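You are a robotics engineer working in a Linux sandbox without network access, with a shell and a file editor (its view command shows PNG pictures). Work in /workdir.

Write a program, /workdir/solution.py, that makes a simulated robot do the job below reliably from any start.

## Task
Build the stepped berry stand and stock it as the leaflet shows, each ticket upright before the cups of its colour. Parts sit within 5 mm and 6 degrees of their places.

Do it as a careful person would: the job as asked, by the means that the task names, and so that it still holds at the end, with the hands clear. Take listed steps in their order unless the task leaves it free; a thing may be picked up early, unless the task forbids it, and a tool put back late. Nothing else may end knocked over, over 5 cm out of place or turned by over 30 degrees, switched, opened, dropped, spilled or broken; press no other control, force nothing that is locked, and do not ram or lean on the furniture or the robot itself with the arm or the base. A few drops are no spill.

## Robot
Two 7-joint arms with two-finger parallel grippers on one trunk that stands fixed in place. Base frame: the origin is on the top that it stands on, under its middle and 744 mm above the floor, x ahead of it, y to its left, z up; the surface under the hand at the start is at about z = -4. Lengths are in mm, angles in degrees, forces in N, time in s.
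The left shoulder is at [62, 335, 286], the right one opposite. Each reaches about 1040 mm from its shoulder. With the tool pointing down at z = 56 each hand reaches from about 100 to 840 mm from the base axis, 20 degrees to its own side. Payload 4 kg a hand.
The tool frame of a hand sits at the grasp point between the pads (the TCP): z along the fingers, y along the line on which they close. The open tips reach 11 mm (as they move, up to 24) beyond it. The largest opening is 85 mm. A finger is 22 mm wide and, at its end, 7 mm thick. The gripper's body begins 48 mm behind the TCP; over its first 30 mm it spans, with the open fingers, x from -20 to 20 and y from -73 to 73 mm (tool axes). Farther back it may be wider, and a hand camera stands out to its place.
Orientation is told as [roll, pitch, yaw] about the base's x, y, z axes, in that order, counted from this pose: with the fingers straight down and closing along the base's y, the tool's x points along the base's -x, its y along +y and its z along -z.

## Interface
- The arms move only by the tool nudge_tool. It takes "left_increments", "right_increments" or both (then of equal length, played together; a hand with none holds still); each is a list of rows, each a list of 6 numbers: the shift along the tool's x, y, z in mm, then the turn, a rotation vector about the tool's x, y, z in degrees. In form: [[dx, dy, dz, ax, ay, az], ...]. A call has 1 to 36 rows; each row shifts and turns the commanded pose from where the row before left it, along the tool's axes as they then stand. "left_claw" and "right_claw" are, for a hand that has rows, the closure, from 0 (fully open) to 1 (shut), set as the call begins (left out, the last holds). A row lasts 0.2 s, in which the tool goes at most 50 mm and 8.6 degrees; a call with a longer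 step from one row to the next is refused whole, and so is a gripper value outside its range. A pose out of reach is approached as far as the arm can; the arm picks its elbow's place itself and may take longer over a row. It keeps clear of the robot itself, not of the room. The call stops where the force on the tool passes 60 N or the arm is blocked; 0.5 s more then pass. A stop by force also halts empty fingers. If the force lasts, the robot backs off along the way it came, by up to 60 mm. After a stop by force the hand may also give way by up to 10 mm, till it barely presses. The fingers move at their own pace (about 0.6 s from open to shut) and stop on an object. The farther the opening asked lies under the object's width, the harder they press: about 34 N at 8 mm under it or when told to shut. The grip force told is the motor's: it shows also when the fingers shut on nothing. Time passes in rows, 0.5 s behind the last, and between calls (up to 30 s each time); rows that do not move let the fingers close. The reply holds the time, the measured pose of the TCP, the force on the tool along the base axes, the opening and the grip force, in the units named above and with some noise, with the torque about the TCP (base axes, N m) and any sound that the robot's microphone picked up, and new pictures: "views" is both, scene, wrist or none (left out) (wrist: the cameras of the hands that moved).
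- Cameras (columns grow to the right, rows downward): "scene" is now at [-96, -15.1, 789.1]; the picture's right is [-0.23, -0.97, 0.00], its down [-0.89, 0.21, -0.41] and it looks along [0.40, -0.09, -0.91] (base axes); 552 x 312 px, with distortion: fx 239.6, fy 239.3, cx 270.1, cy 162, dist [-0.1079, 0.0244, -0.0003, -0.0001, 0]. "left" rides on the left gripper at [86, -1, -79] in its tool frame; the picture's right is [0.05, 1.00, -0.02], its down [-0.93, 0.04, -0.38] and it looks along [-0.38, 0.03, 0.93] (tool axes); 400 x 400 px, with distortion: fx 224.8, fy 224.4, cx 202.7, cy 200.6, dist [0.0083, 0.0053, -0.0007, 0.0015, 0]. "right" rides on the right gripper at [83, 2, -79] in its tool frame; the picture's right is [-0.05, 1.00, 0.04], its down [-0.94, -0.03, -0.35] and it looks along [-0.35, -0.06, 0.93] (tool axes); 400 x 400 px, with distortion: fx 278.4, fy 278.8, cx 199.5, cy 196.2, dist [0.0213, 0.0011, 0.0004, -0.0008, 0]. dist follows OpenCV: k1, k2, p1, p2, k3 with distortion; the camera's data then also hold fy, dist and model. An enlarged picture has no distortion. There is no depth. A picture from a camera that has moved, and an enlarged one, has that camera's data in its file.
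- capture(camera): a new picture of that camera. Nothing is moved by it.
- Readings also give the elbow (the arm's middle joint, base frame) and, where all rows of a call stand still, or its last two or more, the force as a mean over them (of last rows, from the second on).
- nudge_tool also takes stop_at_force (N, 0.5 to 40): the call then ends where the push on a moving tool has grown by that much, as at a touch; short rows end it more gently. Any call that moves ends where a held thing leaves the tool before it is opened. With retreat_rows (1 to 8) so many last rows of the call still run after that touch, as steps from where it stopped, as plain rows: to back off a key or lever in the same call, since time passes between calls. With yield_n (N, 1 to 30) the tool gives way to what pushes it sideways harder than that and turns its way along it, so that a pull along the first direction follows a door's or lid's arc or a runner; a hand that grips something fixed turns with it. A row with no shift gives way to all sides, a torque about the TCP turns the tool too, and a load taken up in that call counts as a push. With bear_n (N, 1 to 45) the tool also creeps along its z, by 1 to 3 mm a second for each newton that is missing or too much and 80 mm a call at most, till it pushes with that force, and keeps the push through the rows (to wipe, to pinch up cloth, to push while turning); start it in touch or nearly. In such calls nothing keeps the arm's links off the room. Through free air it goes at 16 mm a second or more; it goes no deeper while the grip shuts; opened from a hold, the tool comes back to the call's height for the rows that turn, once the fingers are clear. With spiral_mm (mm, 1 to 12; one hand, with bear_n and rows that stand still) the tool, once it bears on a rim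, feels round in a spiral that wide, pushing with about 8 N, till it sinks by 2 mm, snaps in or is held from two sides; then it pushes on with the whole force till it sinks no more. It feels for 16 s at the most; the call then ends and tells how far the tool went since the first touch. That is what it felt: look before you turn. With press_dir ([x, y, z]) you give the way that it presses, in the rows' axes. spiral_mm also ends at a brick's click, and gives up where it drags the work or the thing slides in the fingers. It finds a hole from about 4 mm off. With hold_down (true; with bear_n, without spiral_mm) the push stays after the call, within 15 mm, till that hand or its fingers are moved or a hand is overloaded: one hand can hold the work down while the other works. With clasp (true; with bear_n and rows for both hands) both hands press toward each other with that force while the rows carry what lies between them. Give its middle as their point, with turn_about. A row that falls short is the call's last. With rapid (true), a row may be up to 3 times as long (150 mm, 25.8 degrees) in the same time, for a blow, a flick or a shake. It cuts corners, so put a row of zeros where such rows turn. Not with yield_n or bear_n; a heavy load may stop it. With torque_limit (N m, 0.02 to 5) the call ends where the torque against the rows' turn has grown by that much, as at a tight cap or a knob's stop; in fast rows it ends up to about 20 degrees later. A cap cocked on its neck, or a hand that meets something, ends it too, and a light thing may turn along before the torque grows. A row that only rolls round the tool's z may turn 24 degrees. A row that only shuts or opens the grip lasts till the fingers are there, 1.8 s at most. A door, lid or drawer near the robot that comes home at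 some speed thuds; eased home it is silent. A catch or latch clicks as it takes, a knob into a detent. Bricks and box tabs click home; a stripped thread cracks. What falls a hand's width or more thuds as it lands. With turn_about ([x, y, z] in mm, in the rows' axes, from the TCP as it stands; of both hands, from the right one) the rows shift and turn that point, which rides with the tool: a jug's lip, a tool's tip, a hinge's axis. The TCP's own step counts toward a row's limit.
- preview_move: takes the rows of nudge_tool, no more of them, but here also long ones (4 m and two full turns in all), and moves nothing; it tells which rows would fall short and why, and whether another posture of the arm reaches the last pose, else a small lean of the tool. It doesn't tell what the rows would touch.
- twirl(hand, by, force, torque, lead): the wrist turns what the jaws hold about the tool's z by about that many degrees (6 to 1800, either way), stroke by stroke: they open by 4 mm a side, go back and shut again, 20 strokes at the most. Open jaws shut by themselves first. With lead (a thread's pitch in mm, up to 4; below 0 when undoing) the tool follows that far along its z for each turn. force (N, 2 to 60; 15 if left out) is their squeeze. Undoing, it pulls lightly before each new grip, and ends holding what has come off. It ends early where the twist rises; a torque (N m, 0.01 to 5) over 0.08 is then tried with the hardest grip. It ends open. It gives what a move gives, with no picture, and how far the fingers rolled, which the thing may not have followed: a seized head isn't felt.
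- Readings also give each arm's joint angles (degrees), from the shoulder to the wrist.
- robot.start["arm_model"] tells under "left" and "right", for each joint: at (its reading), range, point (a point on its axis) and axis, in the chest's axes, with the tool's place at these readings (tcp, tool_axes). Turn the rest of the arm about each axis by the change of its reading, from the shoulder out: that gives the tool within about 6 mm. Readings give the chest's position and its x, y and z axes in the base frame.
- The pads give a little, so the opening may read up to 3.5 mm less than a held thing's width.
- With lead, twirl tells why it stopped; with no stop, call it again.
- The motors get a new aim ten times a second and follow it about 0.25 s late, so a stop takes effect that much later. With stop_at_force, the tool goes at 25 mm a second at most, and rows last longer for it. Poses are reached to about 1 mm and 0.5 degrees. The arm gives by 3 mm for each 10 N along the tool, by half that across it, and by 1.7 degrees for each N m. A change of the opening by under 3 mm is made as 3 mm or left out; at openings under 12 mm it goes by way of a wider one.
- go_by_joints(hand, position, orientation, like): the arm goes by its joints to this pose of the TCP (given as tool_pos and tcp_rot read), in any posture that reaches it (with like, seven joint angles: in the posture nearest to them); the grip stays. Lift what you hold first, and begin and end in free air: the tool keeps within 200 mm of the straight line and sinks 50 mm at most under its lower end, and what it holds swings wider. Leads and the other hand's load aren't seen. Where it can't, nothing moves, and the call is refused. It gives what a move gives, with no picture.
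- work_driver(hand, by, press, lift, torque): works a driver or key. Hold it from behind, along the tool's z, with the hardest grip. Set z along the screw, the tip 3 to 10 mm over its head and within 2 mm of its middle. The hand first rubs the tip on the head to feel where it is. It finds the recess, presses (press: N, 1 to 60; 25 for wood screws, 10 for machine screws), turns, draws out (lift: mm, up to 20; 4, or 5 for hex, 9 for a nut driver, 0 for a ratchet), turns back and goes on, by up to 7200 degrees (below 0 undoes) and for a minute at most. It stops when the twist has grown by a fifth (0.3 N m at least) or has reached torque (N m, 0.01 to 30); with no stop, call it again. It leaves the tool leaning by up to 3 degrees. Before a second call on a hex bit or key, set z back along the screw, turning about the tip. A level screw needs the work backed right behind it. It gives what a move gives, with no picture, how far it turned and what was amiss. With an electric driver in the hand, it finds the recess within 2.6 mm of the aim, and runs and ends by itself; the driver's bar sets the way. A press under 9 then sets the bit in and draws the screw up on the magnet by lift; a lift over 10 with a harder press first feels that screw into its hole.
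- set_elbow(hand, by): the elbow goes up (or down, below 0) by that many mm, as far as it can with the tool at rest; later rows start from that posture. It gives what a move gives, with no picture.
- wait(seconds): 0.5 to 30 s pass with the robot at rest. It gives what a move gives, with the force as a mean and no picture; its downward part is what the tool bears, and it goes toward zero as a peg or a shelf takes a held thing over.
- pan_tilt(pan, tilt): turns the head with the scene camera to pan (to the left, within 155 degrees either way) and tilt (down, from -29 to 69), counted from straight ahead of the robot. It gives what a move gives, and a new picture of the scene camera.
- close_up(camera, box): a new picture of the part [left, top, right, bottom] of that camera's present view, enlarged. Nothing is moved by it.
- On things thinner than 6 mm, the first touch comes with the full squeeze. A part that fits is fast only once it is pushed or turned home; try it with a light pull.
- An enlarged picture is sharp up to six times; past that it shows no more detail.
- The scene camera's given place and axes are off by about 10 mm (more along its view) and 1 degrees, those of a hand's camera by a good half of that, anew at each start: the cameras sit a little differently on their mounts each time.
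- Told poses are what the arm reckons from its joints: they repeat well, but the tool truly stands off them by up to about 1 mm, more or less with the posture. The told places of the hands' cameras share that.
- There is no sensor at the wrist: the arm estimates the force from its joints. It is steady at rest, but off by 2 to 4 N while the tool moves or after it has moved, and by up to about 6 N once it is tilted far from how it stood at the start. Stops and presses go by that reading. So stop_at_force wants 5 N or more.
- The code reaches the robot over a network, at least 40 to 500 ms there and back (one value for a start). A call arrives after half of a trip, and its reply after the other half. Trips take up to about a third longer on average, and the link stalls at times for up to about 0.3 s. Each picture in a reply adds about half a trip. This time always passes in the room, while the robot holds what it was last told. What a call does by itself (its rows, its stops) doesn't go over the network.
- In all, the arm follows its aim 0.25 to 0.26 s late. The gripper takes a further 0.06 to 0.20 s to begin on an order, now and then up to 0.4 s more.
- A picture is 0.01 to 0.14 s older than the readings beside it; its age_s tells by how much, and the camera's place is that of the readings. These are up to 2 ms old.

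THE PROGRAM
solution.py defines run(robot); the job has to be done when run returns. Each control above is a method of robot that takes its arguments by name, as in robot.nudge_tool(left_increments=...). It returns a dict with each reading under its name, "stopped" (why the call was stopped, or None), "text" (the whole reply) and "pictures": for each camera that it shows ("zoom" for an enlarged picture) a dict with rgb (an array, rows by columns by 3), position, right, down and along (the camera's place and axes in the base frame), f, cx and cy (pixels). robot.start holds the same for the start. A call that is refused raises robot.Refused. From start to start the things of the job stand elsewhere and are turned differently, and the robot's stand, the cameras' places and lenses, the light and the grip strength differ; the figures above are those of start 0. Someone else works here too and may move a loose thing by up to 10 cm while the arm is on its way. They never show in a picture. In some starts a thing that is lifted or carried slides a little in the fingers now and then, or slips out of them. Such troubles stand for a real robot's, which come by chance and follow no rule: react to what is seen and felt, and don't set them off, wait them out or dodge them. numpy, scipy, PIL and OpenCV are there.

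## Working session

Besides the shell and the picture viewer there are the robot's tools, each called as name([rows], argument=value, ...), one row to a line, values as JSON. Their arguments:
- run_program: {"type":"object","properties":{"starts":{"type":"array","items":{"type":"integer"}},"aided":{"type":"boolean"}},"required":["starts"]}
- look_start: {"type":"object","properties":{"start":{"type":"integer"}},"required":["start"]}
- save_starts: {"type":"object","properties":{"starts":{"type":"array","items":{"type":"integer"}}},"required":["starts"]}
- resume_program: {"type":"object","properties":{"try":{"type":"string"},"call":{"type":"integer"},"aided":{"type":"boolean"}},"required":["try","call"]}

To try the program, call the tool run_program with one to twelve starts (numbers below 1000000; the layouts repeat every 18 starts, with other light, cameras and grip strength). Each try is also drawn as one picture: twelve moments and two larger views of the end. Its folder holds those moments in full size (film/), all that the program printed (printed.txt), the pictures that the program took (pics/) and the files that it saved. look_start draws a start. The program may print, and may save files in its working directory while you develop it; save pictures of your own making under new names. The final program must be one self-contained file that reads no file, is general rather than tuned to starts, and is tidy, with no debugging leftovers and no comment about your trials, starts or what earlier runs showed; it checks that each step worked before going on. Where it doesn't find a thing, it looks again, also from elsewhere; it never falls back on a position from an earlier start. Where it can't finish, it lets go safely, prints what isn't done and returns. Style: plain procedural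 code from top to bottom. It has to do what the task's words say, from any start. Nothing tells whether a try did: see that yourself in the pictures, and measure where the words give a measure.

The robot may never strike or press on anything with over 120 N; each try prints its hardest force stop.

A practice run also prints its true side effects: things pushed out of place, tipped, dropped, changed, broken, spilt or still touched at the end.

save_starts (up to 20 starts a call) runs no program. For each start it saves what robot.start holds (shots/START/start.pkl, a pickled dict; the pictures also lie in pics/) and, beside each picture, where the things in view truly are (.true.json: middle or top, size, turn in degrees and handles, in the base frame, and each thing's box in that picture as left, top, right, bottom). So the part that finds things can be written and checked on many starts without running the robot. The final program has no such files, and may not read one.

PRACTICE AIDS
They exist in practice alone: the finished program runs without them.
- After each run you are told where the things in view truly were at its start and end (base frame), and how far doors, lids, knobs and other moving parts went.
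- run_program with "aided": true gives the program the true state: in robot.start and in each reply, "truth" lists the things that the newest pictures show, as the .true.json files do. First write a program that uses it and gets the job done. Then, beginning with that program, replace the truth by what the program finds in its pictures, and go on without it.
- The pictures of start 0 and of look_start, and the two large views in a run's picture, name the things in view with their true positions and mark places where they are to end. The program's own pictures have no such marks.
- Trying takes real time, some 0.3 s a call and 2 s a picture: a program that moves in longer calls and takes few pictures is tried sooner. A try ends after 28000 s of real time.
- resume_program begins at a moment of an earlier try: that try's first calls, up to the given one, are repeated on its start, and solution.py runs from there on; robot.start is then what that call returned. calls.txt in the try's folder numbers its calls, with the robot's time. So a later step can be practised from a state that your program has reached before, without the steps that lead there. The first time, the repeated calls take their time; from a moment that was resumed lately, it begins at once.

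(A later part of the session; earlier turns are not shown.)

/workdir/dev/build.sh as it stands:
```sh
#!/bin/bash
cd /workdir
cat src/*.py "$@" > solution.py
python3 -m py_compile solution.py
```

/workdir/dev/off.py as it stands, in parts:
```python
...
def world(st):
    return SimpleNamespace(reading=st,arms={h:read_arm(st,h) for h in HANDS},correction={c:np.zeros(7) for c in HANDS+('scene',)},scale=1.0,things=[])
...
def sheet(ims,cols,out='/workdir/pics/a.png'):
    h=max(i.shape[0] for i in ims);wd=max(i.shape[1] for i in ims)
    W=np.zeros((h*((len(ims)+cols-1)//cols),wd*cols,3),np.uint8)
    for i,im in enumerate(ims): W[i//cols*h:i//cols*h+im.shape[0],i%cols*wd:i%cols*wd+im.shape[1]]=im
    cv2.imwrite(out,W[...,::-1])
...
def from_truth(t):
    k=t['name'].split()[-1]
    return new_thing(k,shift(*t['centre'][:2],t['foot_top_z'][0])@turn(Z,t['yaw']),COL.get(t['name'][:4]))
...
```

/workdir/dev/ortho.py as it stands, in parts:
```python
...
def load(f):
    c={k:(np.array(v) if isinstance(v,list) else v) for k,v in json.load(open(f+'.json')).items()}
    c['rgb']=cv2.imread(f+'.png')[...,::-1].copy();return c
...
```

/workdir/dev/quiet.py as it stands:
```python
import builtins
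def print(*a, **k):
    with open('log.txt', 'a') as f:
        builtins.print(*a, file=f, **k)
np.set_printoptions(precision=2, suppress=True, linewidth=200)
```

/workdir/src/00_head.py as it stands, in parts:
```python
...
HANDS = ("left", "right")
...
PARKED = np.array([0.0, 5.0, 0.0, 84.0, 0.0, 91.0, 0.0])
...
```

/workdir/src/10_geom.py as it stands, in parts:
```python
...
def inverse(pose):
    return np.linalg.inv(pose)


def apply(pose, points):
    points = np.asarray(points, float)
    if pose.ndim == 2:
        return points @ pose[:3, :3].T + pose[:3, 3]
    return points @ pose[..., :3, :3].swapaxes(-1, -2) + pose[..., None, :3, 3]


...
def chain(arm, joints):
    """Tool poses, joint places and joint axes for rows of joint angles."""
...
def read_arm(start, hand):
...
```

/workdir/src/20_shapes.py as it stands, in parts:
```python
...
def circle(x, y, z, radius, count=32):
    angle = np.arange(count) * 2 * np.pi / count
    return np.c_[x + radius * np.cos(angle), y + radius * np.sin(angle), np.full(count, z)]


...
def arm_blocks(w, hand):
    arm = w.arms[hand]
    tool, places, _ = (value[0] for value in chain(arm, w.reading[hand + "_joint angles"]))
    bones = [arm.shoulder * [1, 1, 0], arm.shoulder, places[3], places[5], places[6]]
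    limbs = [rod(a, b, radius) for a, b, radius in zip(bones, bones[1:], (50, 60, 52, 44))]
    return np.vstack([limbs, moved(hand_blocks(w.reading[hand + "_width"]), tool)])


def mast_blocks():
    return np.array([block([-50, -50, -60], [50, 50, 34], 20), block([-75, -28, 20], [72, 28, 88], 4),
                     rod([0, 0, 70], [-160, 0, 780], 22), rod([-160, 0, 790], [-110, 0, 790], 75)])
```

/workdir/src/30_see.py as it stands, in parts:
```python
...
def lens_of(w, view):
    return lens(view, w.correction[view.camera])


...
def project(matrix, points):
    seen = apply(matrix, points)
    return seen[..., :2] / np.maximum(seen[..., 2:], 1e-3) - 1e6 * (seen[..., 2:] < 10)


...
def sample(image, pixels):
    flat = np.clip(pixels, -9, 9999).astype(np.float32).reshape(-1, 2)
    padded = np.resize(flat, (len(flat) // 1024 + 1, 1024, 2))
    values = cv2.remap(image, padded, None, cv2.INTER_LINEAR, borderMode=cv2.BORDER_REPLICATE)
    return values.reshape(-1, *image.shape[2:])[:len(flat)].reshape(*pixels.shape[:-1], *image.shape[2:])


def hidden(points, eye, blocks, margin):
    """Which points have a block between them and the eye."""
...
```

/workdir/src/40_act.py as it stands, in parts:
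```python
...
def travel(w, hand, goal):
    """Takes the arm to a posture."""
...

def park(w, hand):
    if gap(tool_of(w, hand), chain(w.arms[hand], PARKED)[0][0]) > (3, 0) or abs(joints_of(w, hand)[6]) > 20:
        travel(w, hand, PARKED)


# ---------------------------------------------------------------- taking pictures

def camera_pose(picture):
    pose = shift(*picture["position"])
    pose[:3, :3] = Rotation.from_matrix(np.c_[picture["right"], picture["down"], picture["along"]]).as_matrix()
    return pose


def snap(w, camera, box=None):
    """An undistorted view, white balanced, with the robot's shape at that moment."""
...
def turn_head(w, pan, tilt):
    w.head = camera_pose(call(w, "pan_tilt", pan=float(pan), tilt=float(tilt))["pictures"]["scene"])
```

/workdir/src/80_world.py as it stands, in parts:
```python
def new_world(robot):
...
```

```bash
cd /workdir && cat > dev/v2.py <<'E'
import sys;sys.path.insert(0,'/workdir/dev')
from off import *
import json,glob,os
def alltruth(s):
    out={}
    for d in glob.glob('/workdir/shots/*'):
        if int(os.path.basename(d))%18==s%18:
            for f in glob.glob(d+'/pics/*.true.json'):
                for t in json.load(open(f))['things']: out[(t['name'],tuple(t['centre']))]=t
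    return list(out.values())
if __name__=='__main__':
  pts={}
  for s in range(37):
    st=pickle.load(open(f'/workdir/shots/{s}/start.pkl','rb'))
    T=alltruth(s)
    if s<18: print(s,len(T),[t['name'] for t in T if t['name'].split()[-1] not in('plinth','side','tread','cup','ticket')])
    w=world(st);rb=np.vstack([arm_blocks(w,h) for h in HANDS]+[mast_blocks()])
    for cam in ('scene','left','right'):
        p=st['pictures'][cam];P=camera_pose(p);im=p['rgb'].astype(np.float32)
        K=np.array([[p['f'],0,p['cx']],[0,p['fy'],p['cy']],[0,0,1]])
        im=cv2.undistort(im,K,np.array(p['dist']))
        M=np.eye(4);M[:3,:3]=K;M=M@inverse(P)
        b=cv2.GaussianBlur(im,(0,0),1.2)
        def get(q):
            q=q[~hidden(q,P[:3,3],rb,20)];u=project(M,q)
            u=u[((u>5)&(u<np.array(im.shape[1::-1])-5)).all(1)]
            return np.median(sample(b,u),0) if len(u)>4 else None
        pl=[from_truth(t) for t in T if 'plinth' in t['name']][0]
        tab=get(apply(pl.pose,np.vstack([circle(0,0,0,r) for r in (200,230,260)])))
        if tab is None: continue
        pts.setdefault('table',[]).append(np.r_[tab,tab])
        for t in T:
            k=t['name'].split()[-1]
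            if k not in('plinth','side','tread','cup'): continue
            th=from_truth(t)
            q={'plinth':circle(0,0,22,60),'tread':np.vstack([circle(x,0,12,5,8) for x in(-105,-37,37,105)]),'cup':circle(0,0,50,4,8),'side':circle(50,0,50,5,8)}[k]
            c=get(apply(th.pose,q))
            if c is not None and not(k=='side' and cam!='scene'): pts.setdefault(th.name,[]).append(np.r_[c,tab])
  W=np.full((700,1400,3),255,np.uint8)
  cols={'table':(0,0,0),'plinth':(120,60,0),'tread':(240,170,50),'red cup':(255,0,0),'green cup':(0,180,0),'blue cup':(0,0,255),'side':(200,0,200)}
  for k,v in pts.items():
    v=np.array(v)
    for j,c in enumerate((np.log(v[:,:3]+4),np.log(v[:,:3]+4)-np.log(v[:,3:]+4))):
        a,b=c[:,0]-c[:,1],c[:,1]-c[:,2]
        for x,y in zip(a,b): cv2.circle(W,(int(700*j+250+x*300),int(350-y*300)),2,cols[k],-1)
        print(k,j,np.percentile(a,[5,50,95]),np.percentile(b,[5,50,95]),np.percentile(np.exp(c.mean(1)),[5,50,95]))
  cv2.imwrite('/workdir/pics/a.png',W[...,::-1])
E
python3 dev/v2.py
```

```text
0 16 []
1 19 []
2 17 []
3 20 []
4 22 []
5 16 []
6 17 []
7 16 []
8 16 []
9 16 []
10 17 []
11 16 []
12 16 []
13 16 []
14 16 []
15 16 []
16 17 []
17 16 []
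table 0 [-0.11 -0.02  0.09] [-0.1   0.    0.14] [ 65.5   81.33 118.01]
table 1 [0. 0. 0.] [0. 0. 0.] [1. 1. 1.]
plinth 0 [0.13 0.21 0.3 ] [0.07 0.18 0.27] [62.55 73.31 93.52]
plinth 1 [0.18 0.23 0.3 ] [0.08 0.17 0.23] [0.67 0.91 1.13]
tread 0 [0.04 0.12 0.22] [0.1  0.25 0.36] [105.6  124.13 144.36]
tread 1 [0.12 0.16 0.22] [0.16 0.22 0.27] [1.12 1.46 1.76]
red cup 0 [0.56 0.8  1.01] [-0.28 -0.08  0.06] [38.43 53.4  66.91]
red cup 1 [0.66 0.8  1.05] [-0.24 -0.08  0.12] [0.52 0.68 0.91]
green cup 0 [-0.25 -0.19 -0.14] [0.29 0.52 0.75] [ 61.38  80.23 100.93]
green cup 1 [-0.22 -0.15 -0.09] [0.3  0.51 0.67] [0.82 1.04 1.34]
blue cup 0 [-0.18 -0.11 -0.01] [-0.45 -0.35 -0.16] [34.53 49.18 63.94]
blue cup 1 [-0.13 -0.08 -0.02] [-0.43 -0.33 -0.2 ] [0.44 0.62 0.81]
side 0 [-0.05  0.02  0.12] [-0.05  0.03  0.07] [100.55 126.93 219.57]
side 1 [-0.04  0.    0.02] [-0.06 -0.03  0.01] [0.77 0.89 1.39]
```

View /workdir/pics/a.png

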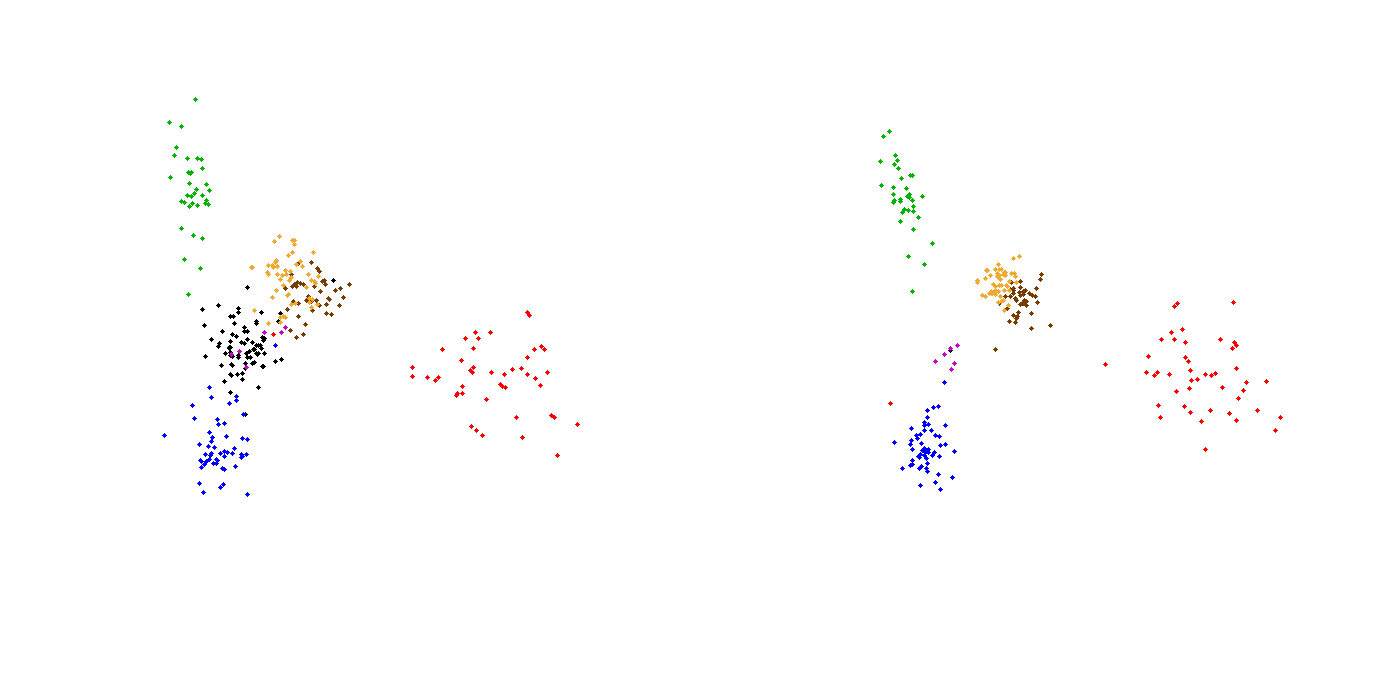

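```bash
cd /workdir && python3 - <<'E'
import sys;sys.path.insert(0,'/workdir/dev')
from off import *
A=[]
for s in range(37):
    st=pickle.load(open(f'/workdir/shots/{s}/start.pkl','rb'))
    A.append(st['left_tool_pos']+st['right_tool_pos']+st['left_tcp_rot']+st['right_elbow'])
A=np.array(A);print(A.min(0));print(A.max(0))
print(chain(read_arm(st,'left'),PARKED)[0][0])
E
python3 - <<'E'
import re
p='/workdir/src/40_act.py';s=open(p).read()
a=s.index('def park(');b=s.index('# ---------------------------------------------------------------- taking')
s=s[:a]+s[b:]
open(p,'w').write(s)
E
cat > dev/t4.py <<'E'
import pickle
def run(robot):
    w=new_world(robot);D={}
    for h in HANDS: travel(w,h,PARKED)
    turn_head(w,0,58)
    D['tiles']=[snap(w,'scene',[x,y,x+200,y+114]) for y in (0,99,198) for x in (0,176,352)]
    for h in HANDS: D[h]=[snap(w,h)]
    for vs in D.values():
        for v in vs: v.image=v.image.astype(np.uint8)
    pickle.dump((robot.start,D,w.reading),open('data.pkl','wb'))
E
dev/build.sh dev/quiet.py dev/t4.py
```

```text
[ 363.2  -86.8  236.2  171.3 -661.8  243.2   -0.1   -0.1   -0.1   82.1 -567.1  605.9]
[ 543.7  287.6  348.2  534.6  -45.8  343.3    0.1    0.1    0.2  275.  -190.9  706. ]
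[[  1.     0.    -0.   410.95]
 [  0.    -1.    -0.   328.76]
 [ -0.     0.    -1.   400.93]
 [  0.     0.     0.     1.  ]]
```

run_program(starts=[18,19,20,21,22,23,24,25,26])

```text
start 18: the program ran to its end; ended at 23 s after 16 calls; force stops 0; side effects: none; picture: runs/008_start18/film.png
truly, at the start (base frame, mm): grooved plinth middle [284.0, -54.0, 13.0], turned 79.0 degrees; stepped side middle [573.0, 243.0, 60.0], turned 91.0 degrees; stepped side middle [623.0, 244.0, 60.0], turned 91.0 degrees; cup tread middle [240.0, 306.0, 2.0], turned -100.0 degrees; cup tread middle [396.0, 281.0, 2.0], turned -94.0 degrees; cup tread middle [483.0, 219.0, 2.0], turned -101.0 degrees; cranberry cup middle [508.0, -92.0, 29.0], turned -59.0 degrees; cranberry cup middle [223.0, -445.0, 29.0], turned -78.0 degrees; cranberry ticket middle [434.0, -314.0, 20.0], turned -96.0 degrees; blueberry cup middle [-14.0, -230.0, 29.0], turned 25.0 degrees; blueberry cup middle [522.0, -497.0, 29.0], turned 37.0 degrees; blueberry ticket middle [426.0, -389.0, 20.0], turned 84.0 degrees; gooseberry cup middle [355.0, -320.0, 29.0], turned 167.0 degrees; gooseberry cup middle [266.0, -332.0, 29.0], turned 93.0 degrees; gooseberry cup middle [531.0, 30.0, 29.0], turned 74.0 degrees; gooseberry ticket middle [441.0, -240.0, 20.0], turned 84.0 degrees
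truly, at the end (base frame, mm): grooved plinth middle [284.0, -54.0, 13.0], turned 79.0 degrees; stepped side middle [573.0, 243.0, 60.0], turned 91.0 degrees; stepped side middle [623.0, 244.0, 60.0], turned 91.0 degrees; cup tread middle [240.0, 306.0, 2.0], turned -100.0 degrees; cup tread middle [396.0, 281.0, 2.0], turned -94.0 degrees; cup tread middle [483.0, 219.0, 2.0], turned -101.0 degrees; cranberry cup middle [179.0, -540.0, 29.0], turned 85.0 degrees; cranberry cup middle [508.0, -92.0, 29.0], turned -59.0 degrees; cranberry cup middle [223.0, -445.0, 29.0], turned -78.0 degrees; cranberry ticket middle [434.0, -314.0, 20.0], turned -96.0 degrees; blueberry cup middle [139.0, -402.0, 29.0], turned -55.0 degrees; blueberry cup middle [-14.0, -230.0, 29.0], turned 25.0 degrees; blueberry cup middle [522.0, -497.0, 29.0], turned 37.0 degrees; blueberry ticket middle [426.0, -389.0, 20.0], turned 84.0 degrees; gooseberry cup middle [355.0, -320.0, 29.0], turned 167.0 degrees; gooseberry cup middle [266.0, -332.0, 29.0], turned 93.0 degrees

start 19: the program ran to its end; ended at 23 s after 16 calls; force stops 0; side effects: none; picture: runs/008_start19/film.png
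truly, at the start (base frame, mm): grooved plinth middle [323.0, -140.0, 7.0], turned 13.0 degrees; stepped side middle [459.0, 112.0, 51.0], turned 94.0 degrees; stepped side middle [506.0, 115.0, 51.0], turned 94.0 degrees; cup tread middle [131.0, 145.0, -3.0], turned -84.0 degrees; cup tread middle [270.0, 125.0, -3.0], turned -66.0 degrees; cup tread middle [366.0, 202.0, -3.0], turned -78.0 degrees; cranberry cup middle [541.0, -188.0, 22.0], turned 81.0 degrees; cranberry cup middle [433.0, -444.0, 22.0], turned 171.0 degrees; cranberry cup middle [228.0, -596.0, 22.0], turned -173.0 degrees; cranberry ticket middle [536.0, -380.0, 14.0], turned -85.0 degrees; blueberry cup middle [272.0, -333.0, 22.0], turned 169.0 degrees; blueberry cup middle [320.0, -533.0, 22.0], turned -99.0 degrees; blueberry cup middle [625.0, -427.0, 22.0], turned 10.0 degrees; blueberry ticket middle [530.0, -311.0, 14.0], turned 95.0 degrees; gooseberry cup middle [442.0, -379.0, 22.0], turned -29.0 degrees; gooseberry cup middle [281.0, -401.0, 22.0], turned 88.0 degrees
truly, at the end (base frame, mm): grooved plinth middle [323.0, -140.0, 7.0], turned 13.0 degrees; stepped side middle [459.0, 112.0, 51.0], turned 94.0 degrees; stepped side middle [506.0, 115.0, 51.0], turned 94.0 degrees; cup tread middle [131.0, 145.0, -3.0], turned -84.0 degrees; cup tread middle [270.0, 125.0, -3.0], turned -66.0 degrees; cup tread middle [366.0, 202.0, -3.0], turned -78.0 degrees; cranberry cup middle [541.0, -188.0, 22.0], turned 81.0 degrees; cranberry cup middle [433.0, -444.0, 22.0], turned 171.0 degrees; cranberry cup middle [228.0, -596.0, 22.0], turned -173.0 degrees; cranberry ticket middle [536.0, -380.0, 14.0], turned -85.0 degrees; blueberry cup middle [272.0, -333.0, 22.0], turned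 169.0 degrees; blueberry cup middle [320.0, -533.0, 22.0], turned -99.0 degrees; blueberry cup middle [625.0, -427.0, 22.0], turned 10.0 degrees; blueberry ticket middle [530.0, -311.0, 14.0], turned 95.0 degrees; gooseberry cup middle [442.0, -379.0, 22.0], turned -29.0 degrees; gooseberry cup middle [281.0, -401.0, 22.0], turned 88.0 degrees

start 20: the program ran to its end; ended at 21 s after 16 calls; force stops 0; side effects: none; picture: runs/008_start20/film.png
truly, at the start (base frame, mm): grooved plinth middle [351.0, -73.0, 7.0], turned -94.0 degrees; stepped side middle [538.0, 266.0, 54.0], turned 76.0 degrees; stepped side middle [587.0, 253.0, 54.0], turned 76.0 degrees; cup tread middle [192.0, 274.0, -3.0], turned -89.0 degrees; cup tread middle [292.0, 244.0, -3.0], turned -88.0 degrees; cup tread middle [423.0, 271.0, -3.0], turned -94.0 degrees; cranberry cup middle [343.0, -589.0, 23.0], turned 58.0 degrees; cranberry cup middle [516.0, -127.0, 23.0], turned 57.0 degrees; cranberry cup middle [566.0, -366.0, 23.0], turned 5.0 degrees; cranberry ticket middle [453.0, -357.0, 14.0], turned -98.0 degrees; blueberry cup middle [80.0, -457.0, 23.0], turned -73.0 degrees; blueberry cup middle [266.0, -439.0, 23.0], turned -133.0 degrees; blueberry cup middle [531.0, -480.0, 23.0], turned -178.0 degrees; blueberry ticket middle [442.0, -431.0, 14.0], turned 82.0 degrees; gooseberry cup middle [265.0, -323.0, 23.0], turned 143.0 degrees; gooseberry cup middle [357.0, -315.0, 23.0], turned 99.0 degrees
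truly, at the end (base frame, mm): grooved plinth middle [351.0, -73.0, 7.0], turned -94.0 degrees; stepped side middle [538.0, 266.0, 54.0], turned 76.0 degrees; stepped side middle [587.0, 253.0, 54.0], turned 76.0 degrees; cup tread middle [192.0, 274.0, -3.0], turned -89.0 degrees; cup tread middle [292.0, 244.0, -3.0], turned -88.0 degrees; cup tread middle [423.0, 271.0, -3.0], turned -94.0 degrees; cranberry cup middle [343.0, -589.0, 23.0], turned 58.0 degrees; cranberry cup middle [516.0, -127.0, 23.0], turned 57.0 degrees; cranberry cup middle [566.0, -366.0, 23.0], turned 5.0 degrees; cranberry ticket middle [453.0, -357.0, 14.0], turned -98.0 degrees; blueberry cup middle [80.0, -457.0, 23.0], turned -73.0 degrees; blueberry cup middle [266.0, -439.0, 23.0], turned -133.0 degrees; blueberry cup middle [531.0, -480.0, 23.0], turned -178.0 degrees; blueberry ticket middle [442.0, -431.0, 14.0], turned 82.0 degrees; gooseberry cup middle [265.0, -323.0, 23.0], turned 143.0 degrees; gooseberry cup middle [357.0, -315.0, 23.0], turned 99.0 degrees

start 21: the program ran to its end; ended at 20 s after 16 calls; force stops 0; side effects: none; picture: runs/008_start21/film.png
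truly, at the start (base frame, mm): grooved plinth middle [305.0, -252.0, 14.0], turned 178.0 degrees; stepped side middle [532.0, 79.0, 63.0], turned 77.0 degrees; stepped side middle [585.0, 67.0, 63.0], turned 77.0 degrees; cup tread middle [174.0, 109.0, 2.0], turned 84.0 degrees; cup tread middle [314.0, 65.0, 2.0], turned -95.0 degrees; cup tread middle [421.0, 105.0, 2.0], turned -92.0 degrees; cranberry cup middle [-36.0, -459.0, 31.0], turned 92.0 degrees; cranberry cup middle [312.0, -590.0, 31.0], turned -139.0 degrees; cranberry ticket middle [399.0, -539.0, 21.0], turned -98.0 degrees; blueberry cup middle [372.0, -735.0, 31.0], turned 28.0 degrees; blueberry cup middle [84.0, -595.0, 31.0], turned -106.0 degrees; blueberry cup middle [531.0, -567.0, 31.0], turned -6.0 degrees; blueberry ticket middle [410.0, -461.0, 21.0], turned 82.0 degrees; gooseberry cup middle [220.0, -526.0, 31.0], turned 14.0 degrees; gooseberry cup middle [341.0, -461.0, 31.0], turned 49.0 degrees; gooseberry cup middle [238.0, -452.0, 31.0], turned -3.0 degrees
truly, at the end (base frame, mm): grooved plinth middle [305.0, -252.0, 14.0], turned 178.0 degrees; stepped side middle [532.0, 79.0, 63.0], turned 77.0 degrees; stepped side middle [585.0, 67.0, 63.0], turned 77.0 degrees; cup tread middle [174.0, 109.0, 2.0], turned 84.0 degrees; cup tread middle [314.0, 65.0, 2.0], turned -95.0 degrees; cup tread middle [421.0, 105.0, 2.0], turned -92.0 degrees; cranberry cup middle [-36.0, -459.0, 31.0], turned 92.0 degrees; cranberry cup middle [88.0, -450.0, 31.0], turned -148.0 degrees; cranberry cup middle [312.0, -590.0, 31.0], turned -139.0 degrees; cranberry ticket middle [399.0, -539.0, 21.0], turned -98.0 degrees; blueberry cup middle [372.0, -735.0, 31.0], turned 28.0 degrees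; blueberry cup middle [84.0, -595.0, 31.0], turned -106.0 degrees; blueberry cup middle [531.0, -567.0, 31.0], turned -6.0 degrees; blueberry ticket middle [410.0, -461.0, 21.0], turned 82.0 degrees; gooseberry cup middle [220.0, -526.0, 31.0], turned 14.0 degrees; gooseberry cup middle [341.0, -461.0, 31.0], turned 49.0 degrees

start 22: the program ran to its end; ended at 24 s after 16 calls; force stops 0; side effects: none; picture: runs/008_start22/film.png
truly, at the start (base frame, mm): grooved plinth middle [350.0, -39.0, 9.0], turned -80.0 degrees; stepped side middle [487.0, 298.0, 57.0], turned 81.0 degrees; stepped side middle [538.0, 290.0, 57.0], turned 81.0 degrees; cup tread middle [72.0, 213.0, -2.0], turned -178.0 degrees; cup tread middle [304.0, 300.0, -2.0], turned -89.0 degrees; cup tread middle [382.0, 334.0, -2.0], turned -88.0 degrees; cranberry cup middle [360.0, -263.0, 26.0], turned 150.0 degrees; cranberry cup middle [428.0, -342.0, 26.0], turned -64.0 degrees; cranberry cup middle [331.0, -486.0, 26.0], turned 69.0 degrees; cranberry ticket middle [509.0, -314.0, 16.0], turned -83.0 degrees; blueberry cup middle [448.0, -472.0, 26.0], turned -64.0 degrees; blueberry cup middle [122.0, -191.0, 26.0], turned -145.0 degrees; blueberry cup middle [566.0, -248.0, 26.0], turned -153.0 degrees; blueberry ticket middle [499.0, -237.0, 17.0], turned -83.0 degrees; gooseberry cup middle [111.0, 14.0, 26.0], turned -54.0 degrees; gooseberry cup middle [330.0, -375.0, 26.0], turned -143.0 degrees
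truly, at the end (base frame, mm): grooved plinth middle [350.0, -39.0, 9.0], turned -80.0 degrees; stepped side middle [487.0, 298.0, 57.0], turned 81.0 degrees; stepped side middle [538.0, 290.0, 57.0], turned 81.0 degrees; cup tread middle [72.0, 213.0, -2.0], turned -178.0 degrees; cup tread middle [304.0, 300.0, -2.0], turned -89.0 degrees; cup tread middle [382.0, 334.0, -2.0], turned -88.0 degrees; cranberry cup middle [360.0, -263.0, 26.0], turned 150.0 degrees; cranberry cup middle [428.0, -342.0, 26.0], turned -64.0 degrees; cranberry cup middle [331.0, -486.0, 26.0], turned 69.0 degrees; cranberry ticket middle [509.0, -314.0, 16.0], turned -83.0 degrees; blueberry cup middle [448.0, -472.0, 26.0], turned -64.0 degrees; blueberry cup middle [122.0, -191.0, 26.0], turned -145.0 degrees; blueberry cup middle [566.0, -248.0, 26.0], turned -153.0 degrees; blueberry ticket middle [499.0, -237.0, 17.0], turned -83.0 degrees; gooseberry cup middle [111.0, 14.0, 26.0], turned -54.0 degrees; gooseberry cup middle [330.0, -375.0, 26.0], turned -143.0 degrees

start 23: the program ran to its end; ended at 25 s after 16 calls; force stops 0; side effects: none; picture: runs/008_start23/film.png
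truly, at the start (base frame, mm): grooved plinth middle [353.0, -22.0, 16.0], turned -77.0 degrees; stepped side middle [435.0, 386.0, 59.0], turned 91.0 degrees; stepped side middle [482.0, 387.0, 59.0], turned 91.0 degrees; cup tread middle [71.0, 203.0, 6.0], turned -170.0 degrees; cup tread middle [271.0, 281.0, 6.0], turned -79.0 degrees; cup tread middle [340.0, 320.0, 6.0], turned -77.0 degrees; cranberry cup middle [235.0, -433.0, 31.0], turned 126.0 degrees; cranberry cup middle [353.0, -447.0, 31.0], turned -79.0 degrees; cranberry cup middle [154.0, -322.0, 31.0], turned 87.0 degrees; cranberry ticket middle [519.0, -263.0, 22.0], turned -77.0 degrees; blueberry cup middle [409.0, -261.0, 31.0], turned -163.0 degrees; blueberry cup middle [628.0, -278.0, 31.0], turned 86.0 degrees; blueberry cup middle [133.0, -131.0, 31.0], turned -124.0 degrees; blueberry ticket middle [503.0, -196.0, 22.0], turned -77.0 degrees; gooseberry cup middle [330.0, -306.0, 31.0], turned 16.0 degrees; gooseberry cup middle [240.0, -220.0, 31.0], turned -133.0 degrees
truly, at the end (base frame, mm): grooved plinth middle [353.0, -22.0, 16.0], turned -77.0 degrees; stepped side middle [435.0, 386.0, 59.0], turned 91.0 degrees; stepped side middle [482.0, 387.0, 59.0], turned 91.0 degrees; cup tread middle [71.0, 203.0, 6.0], turned -170.0 degrees; cup tread middle [271.0, 281.0, 6.0], turned -79.0 degrees; cup tread middle [340.0, 320.0, 6.0], turned -77.0 degrees; cranberry cup middle [235.0, -433.0, 31.0], turned 126.0 degrees; cranberry cup middle [353.0, -447.0, 31.0], turned -79.0 degrees; cranberry cup middle [154.0, -322.0, 31.0], turned 87.0 degrees; cranberry ticket middle [519.0, -263.0, 22.0], turned -77.0 degrees; blueberry cup middle [409.0, -261.0, 31.0], turned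 -163.0 degrees; blueberry cup middle [628.0, -278.0, 31.0], turned 86.0 degrees; blueberry cup middle [133.0, -131.0, 31.0], turned -124.0 degrees; blueberry ticket middle [503.0, -196.0, 22.0], turned -77.0 degrees; gooseberry cup middle [330.0, -306.0, 31.0], turned 16.0 degrees; gooseberry cup middle [240.0, -220.0, 31.0], turned -133.0 degrees

start 24: the program ran to its end; ended at 22 s after 16 calls; force stops 0; side effects: none; picture: runs/008_start24/film.png
truly, at the start (base frame, mm): grooved plinth middle [263.0, 53.0, 14.0], turned -94.0 degrees; stepped side middle [441.0, 205.0, 59.0], turned 88.0 degrees; stepped side middle [490.0, 204.0, 59.0], turned 88.0 degrees; cup tread middle [171.0, 457.0, 3.0], turned 90.0 degrees; cup tread middle [294.0, 359.0, 3.0], turned -89.0 degrees; cup tread middle [391.0, 361.0, 3.0], turned -99.0 degrees; cranberry cup middle [194.0, -277.0, 29.0], turned -80.0 degrees; cranberry cup middle [339.0, -446.0, 29.0], turned 23.0 degrees; cranberry cup middle [559.0, -266.0, 29.0], turned 162.0 degrees; cranberry ticket middle [406.0, -256.0, 20.0], turned -93.0 degrees; blueberry cup middle [226.0, -165.0, 29.0], turned -106.0 degrees; blueberry cup middle [-10.0, -194.0, 29.0], turned 32.0 degrees; blueberry cup middle [430.0, -64.0, 29.0], turned -80.0 degrees; blueberry ticket middle [410.0, -184.0, 21.0], turned -93.0 degrees; gooseberry cup middle [342.0, -383.0, 29.0], turned 162.0 degrees; gooseberry cup middle [101.0, -166.0, 29.0], turned 80.0 degrees
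truly, at the end (base frame, mm): grooved plinth middle [263.0, 53.0, 14.0], turned -94.0 degrees; stepped side middle [441.0, 205.0, 59.0], turned 88.0 degrees; stepped side middle [490.0, 204.0, 59.0], turned 88.0 degrees; cup tread middle [171.0, 457.0, 3.0], turned 90.0 degrees; cup tread middle [294.0, 359.0, 3.0], turned -89.0 degrees; cup tread middle [391.0, 361.0, 3.0], turned -99.0 degrees; cranberry cup middle [194.0, -277.0, 29.0], turned -80.0 degrees; cranberry cup middle [339.0, -446.0, 29.0], turned 23.0 degrees; cranberry cup middle [559.0, -266.0, 29.0], turned 162.0 degrees; cranberry ticket middle [406.0, -256.0, 20.0], turned -93.0 degrees; blueberry cup middle [226.0, -165.0, 29.0], turned -106.0 degrees; blueberry cup middle [-10.0, -194.0, 29.0], turned 32.0 degrees; blueberry cup middle [430.0, -64.0, 29.0], turned -80.0 degrees; blueberry ticket middle [410.0, -184.0, 21.0], turned -93.0 degrees; gooseberry cup middle [342.0, -383.0, 29.0], turned 162.0 degrees; gooseberry cup middle [101.0, -166.0, 29.0], turned 80.0 degrees

start 25: the program ran to its end; ended at 23 s after 16 calls; force stops 0; side effects: none; picture: runs/008_start25/film.png
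truly, at the start (base frame, mm): grooved plinth middle [368.0, -36.0, 8.0], turned -97.0 degrees; stepped side middle [560.0, 278.0, 58.0], turned 63.0 degrees; stepped side middle [608.0, 254.0, 58.0], turned 63.0 degrees; cup tread middle [201.0, 293.0, -3.0], turned 81.0 degrees; cup tread middle [319.0, 358.0, -3.0], turned -102.0 degrees; cup tread middle [445.0, 294.0, -3.0], turned -105.0 degrees; cranberry cup middle [177.0, -87.0, 26.0], turned 75.0 degrees; cranberry cup middle [353.0, -294.0, 26.0], turned -91.0 degrees; cranberry cup middle [265.0, -329.0, 26.0], turned 169.0 degrees; cranberry ticket middle [439.0, -354.0, 16.0], turned -98.0 degrees; blueberry cup middle [531.0, -306.0, 26.0], turned 112.0 degrees; blueberry cup middle [609.0, -430.0, 26.0], turned 5.0 degrees; blueberry cup middle [174.0, -217.0, 26.0], turned 99.0 degrees; blueberry ticket middle [427.0, -433.0, 16.0], turned 82.0 degrees; gooseberry cup middle [147.0, 110.0, 26.0], turned -50.0 degrees; gooseberry cup middle [154.0, -368.0, 26.0], turned 163.0 degrees
truly, at the end (base frame, mm): grooved plinth middle [368.0, -36.0, 8.0], turned -97.0 degrees; stepped side middle [560.0, 278.0, 58.0], turned 63.0 degrees; stepped side middle [608.0, 254.0, 58.0], turned 63.0 degrees; cup tread middle [201.0, 293.0, -3.0], turned 81.0 degrees; cup tread middle [319.0, 358.0, -3.0], turned -102.0 degrees; cup tread middle [445.0, 294.0, -3.0], turned -105.0 degrees; cranberry cup middle [177.0, -87.0, 26.0], turned 75.0 degrees; cranberry cup middle [353.0, -294.0, 26.0], turned -91.0 degrees; cranberry cup middle [265.0, -329.0, 26.0], turned 169.0 degrees; cranberry ticket middle [439.0, -354.0, 16.0], turned -98.0 degrees; blueberry cup middle [531.0, -306.0, 26.0], turned 112.0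 degrees; blueberry cup middle [609.0, -430.0, 26.0], turned 5.0 degrees; blueberry cup middle [174.0, -217.0, 26.0], turned 99.0 degrees; blueberry ticket middle [427.0, -433.0, 16.0], turned 82.0 degrees; gooseberry cup middle [147.0, 110.0, 26.0], turned -50.0 degrees; gooseberry cup middle [154.0, -368.0, 26.0], turned 163.0 degrees

start 26: the program ran to its end; ended at 25 s after 16 calls; force stops 0; side effects: none; picture: runs/008_start26/film.png
truly, at the start (base frame, mm): grooved plinth middle [396.0, 38.0, 14.0], turned -21.0 degrees; stepped side middle [576.0, 355.0, 56.0], turned 73.0 degrees; stepped side middle [620.0, 342.0, 56.0], turned 73.0 degrees; cup tread middle [207.0, 398.0, 4.0], turned -121.0 degrees; cup tread middle [373.0, 366.0, 4.0], turned -96.0 degrees; cup tread middle [474.0, 421.0, 4.0], turned -109.0 degrees; cranberry cup middle [166.0, -338.0, 28.0], turned -75.0 degrees; cranberry cup middle [576.0, -322.0, 28.0], turned -45.0 degrees; cranberry cup middle [375.0, -246.0, 28.0], turned -57.0 degrees; cranberry ticket middle [446.0, -271.0, 20.0], turned -96.0 degrees; blueberry cup middle [111.0, 93.0, 28.0], turned -148.0 degrees; blueberry cup middle [341.0, -196.0, 28.0], turned -163.0 degrees; blueberry cup middle [297.0, -364.0, 28.0], turned -156.0 degrees; blueberry ticket middle [439.0, -339.0, 20.0], turned 84.0 degrees; gooseberry cup middle [209.0, 136.0, 28.0], turned -40.0 degrees; gooseberry cup middle [255.0, -217.0, 28.0], turned 61.0 degrees
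truly, at the end (base frame, mm): grooved plinth middle [396.0, 38.0, 14.0], turned -21.0 degrees; stepped side middle [576.0, 355.0, 56.0], turned 73.0 degrees; stepped side middle [620.0, 342.0, 56.0], turned 73.0 degrees; cup tread middle [207.0, 398.0, 4.0], turned -121.0 degrees; cup tread middle [373.0, 366.0, 4.0], turned -96.0 degrees; cup tread middle [474.0, 421.0, 4.0], turned -109.0 degrees; cranberry cup middle [166.0, -338.0, 28.0], turned -75.0 degrees; cranberry cup middle [576.0, -322.0, 28.0], turned -45.0 degrees; cranberry cup middle [375.0, -246.0, 28.0], turned -57.0 degrees; cranberry ticket middle [446.0, -271.0, 20.0], turned -96.0 degrees; blueberry cup middle [111.0, 93.0, 28.0], turned -148.0 degrees; blueberry cup middle [341.0, -196.0, 28.0], turned -163.0 degrees; blueberry cup middle [297.0, -364.0, 28.0], turned -156.0 degrees; blueberry ticket middle [439.0, -339.0, 20.0], turned 84.0 degrees; gooseberry cup middle [209.0, 136.0, 28.0], turned -40.0 degrees; gooseberry cup middle [255.0, -217.0, 28.0], turned 61.0 degrees
```

```bash
cd /workdir && cat >> src/40_act.py <<'E'
def stitched(tiles):
    """One view from enlarged views that were taken from the same place."""
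    focal, middle, size = 700.0, np.array([900.0, 500.0]), (1800, 1000)
    total = 0
    for tile in tiles:
        zoom = focal / tile.focal
        weight = np.outer(*[np.hanning(count) for count in tile.image.shape[:2]])[..., None] ** 2 + 1e-6
        total += cv2.warpAffine((np.dstack([tile.image, np.ones_like(weight)]) * weight).astype(np.float32),
                                np.c_[zoom * np.eye(2), middle - zoom * tile.middle], size)
    return SimpleNamespace(**{**vars(tiles[0]), "focal": focal, "middle": middle,
                              "image": total[..., :3] / np.maximum(total[..., 3:], 1e-12)})


E
dev/build.sh; cat > dev/v3.py <<'E'
import sys;sys.path.insert(0,'/workdir/dev')
from off import *
ims=[]
for s in range(18,27):
    st,D,rd=pickle.load(open(f'/workdir/runs/008_start{s}/data.pkl','rb'))
    v=stitched(D['tiles']);w=world(st)
    z=st['truth'][0]['foot_top_z'][0] if 'truth' in st else -5
    g=np.stack(np.meshgrid(np.arange(1000,-300,-3.0),np.arange(900,-1000,-3.0),indexing='ij'),-1)
    g=np.dstack([g,np.full(g.shape[:2],z)])
    ims.append(np.clip(sample(v.image,project(lens_of(w,v),g))*1.3,0,255).astype(np.uint8))
sheet(ims,3)
E
python3 dev/v3.py
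```

```text
(no output)
```

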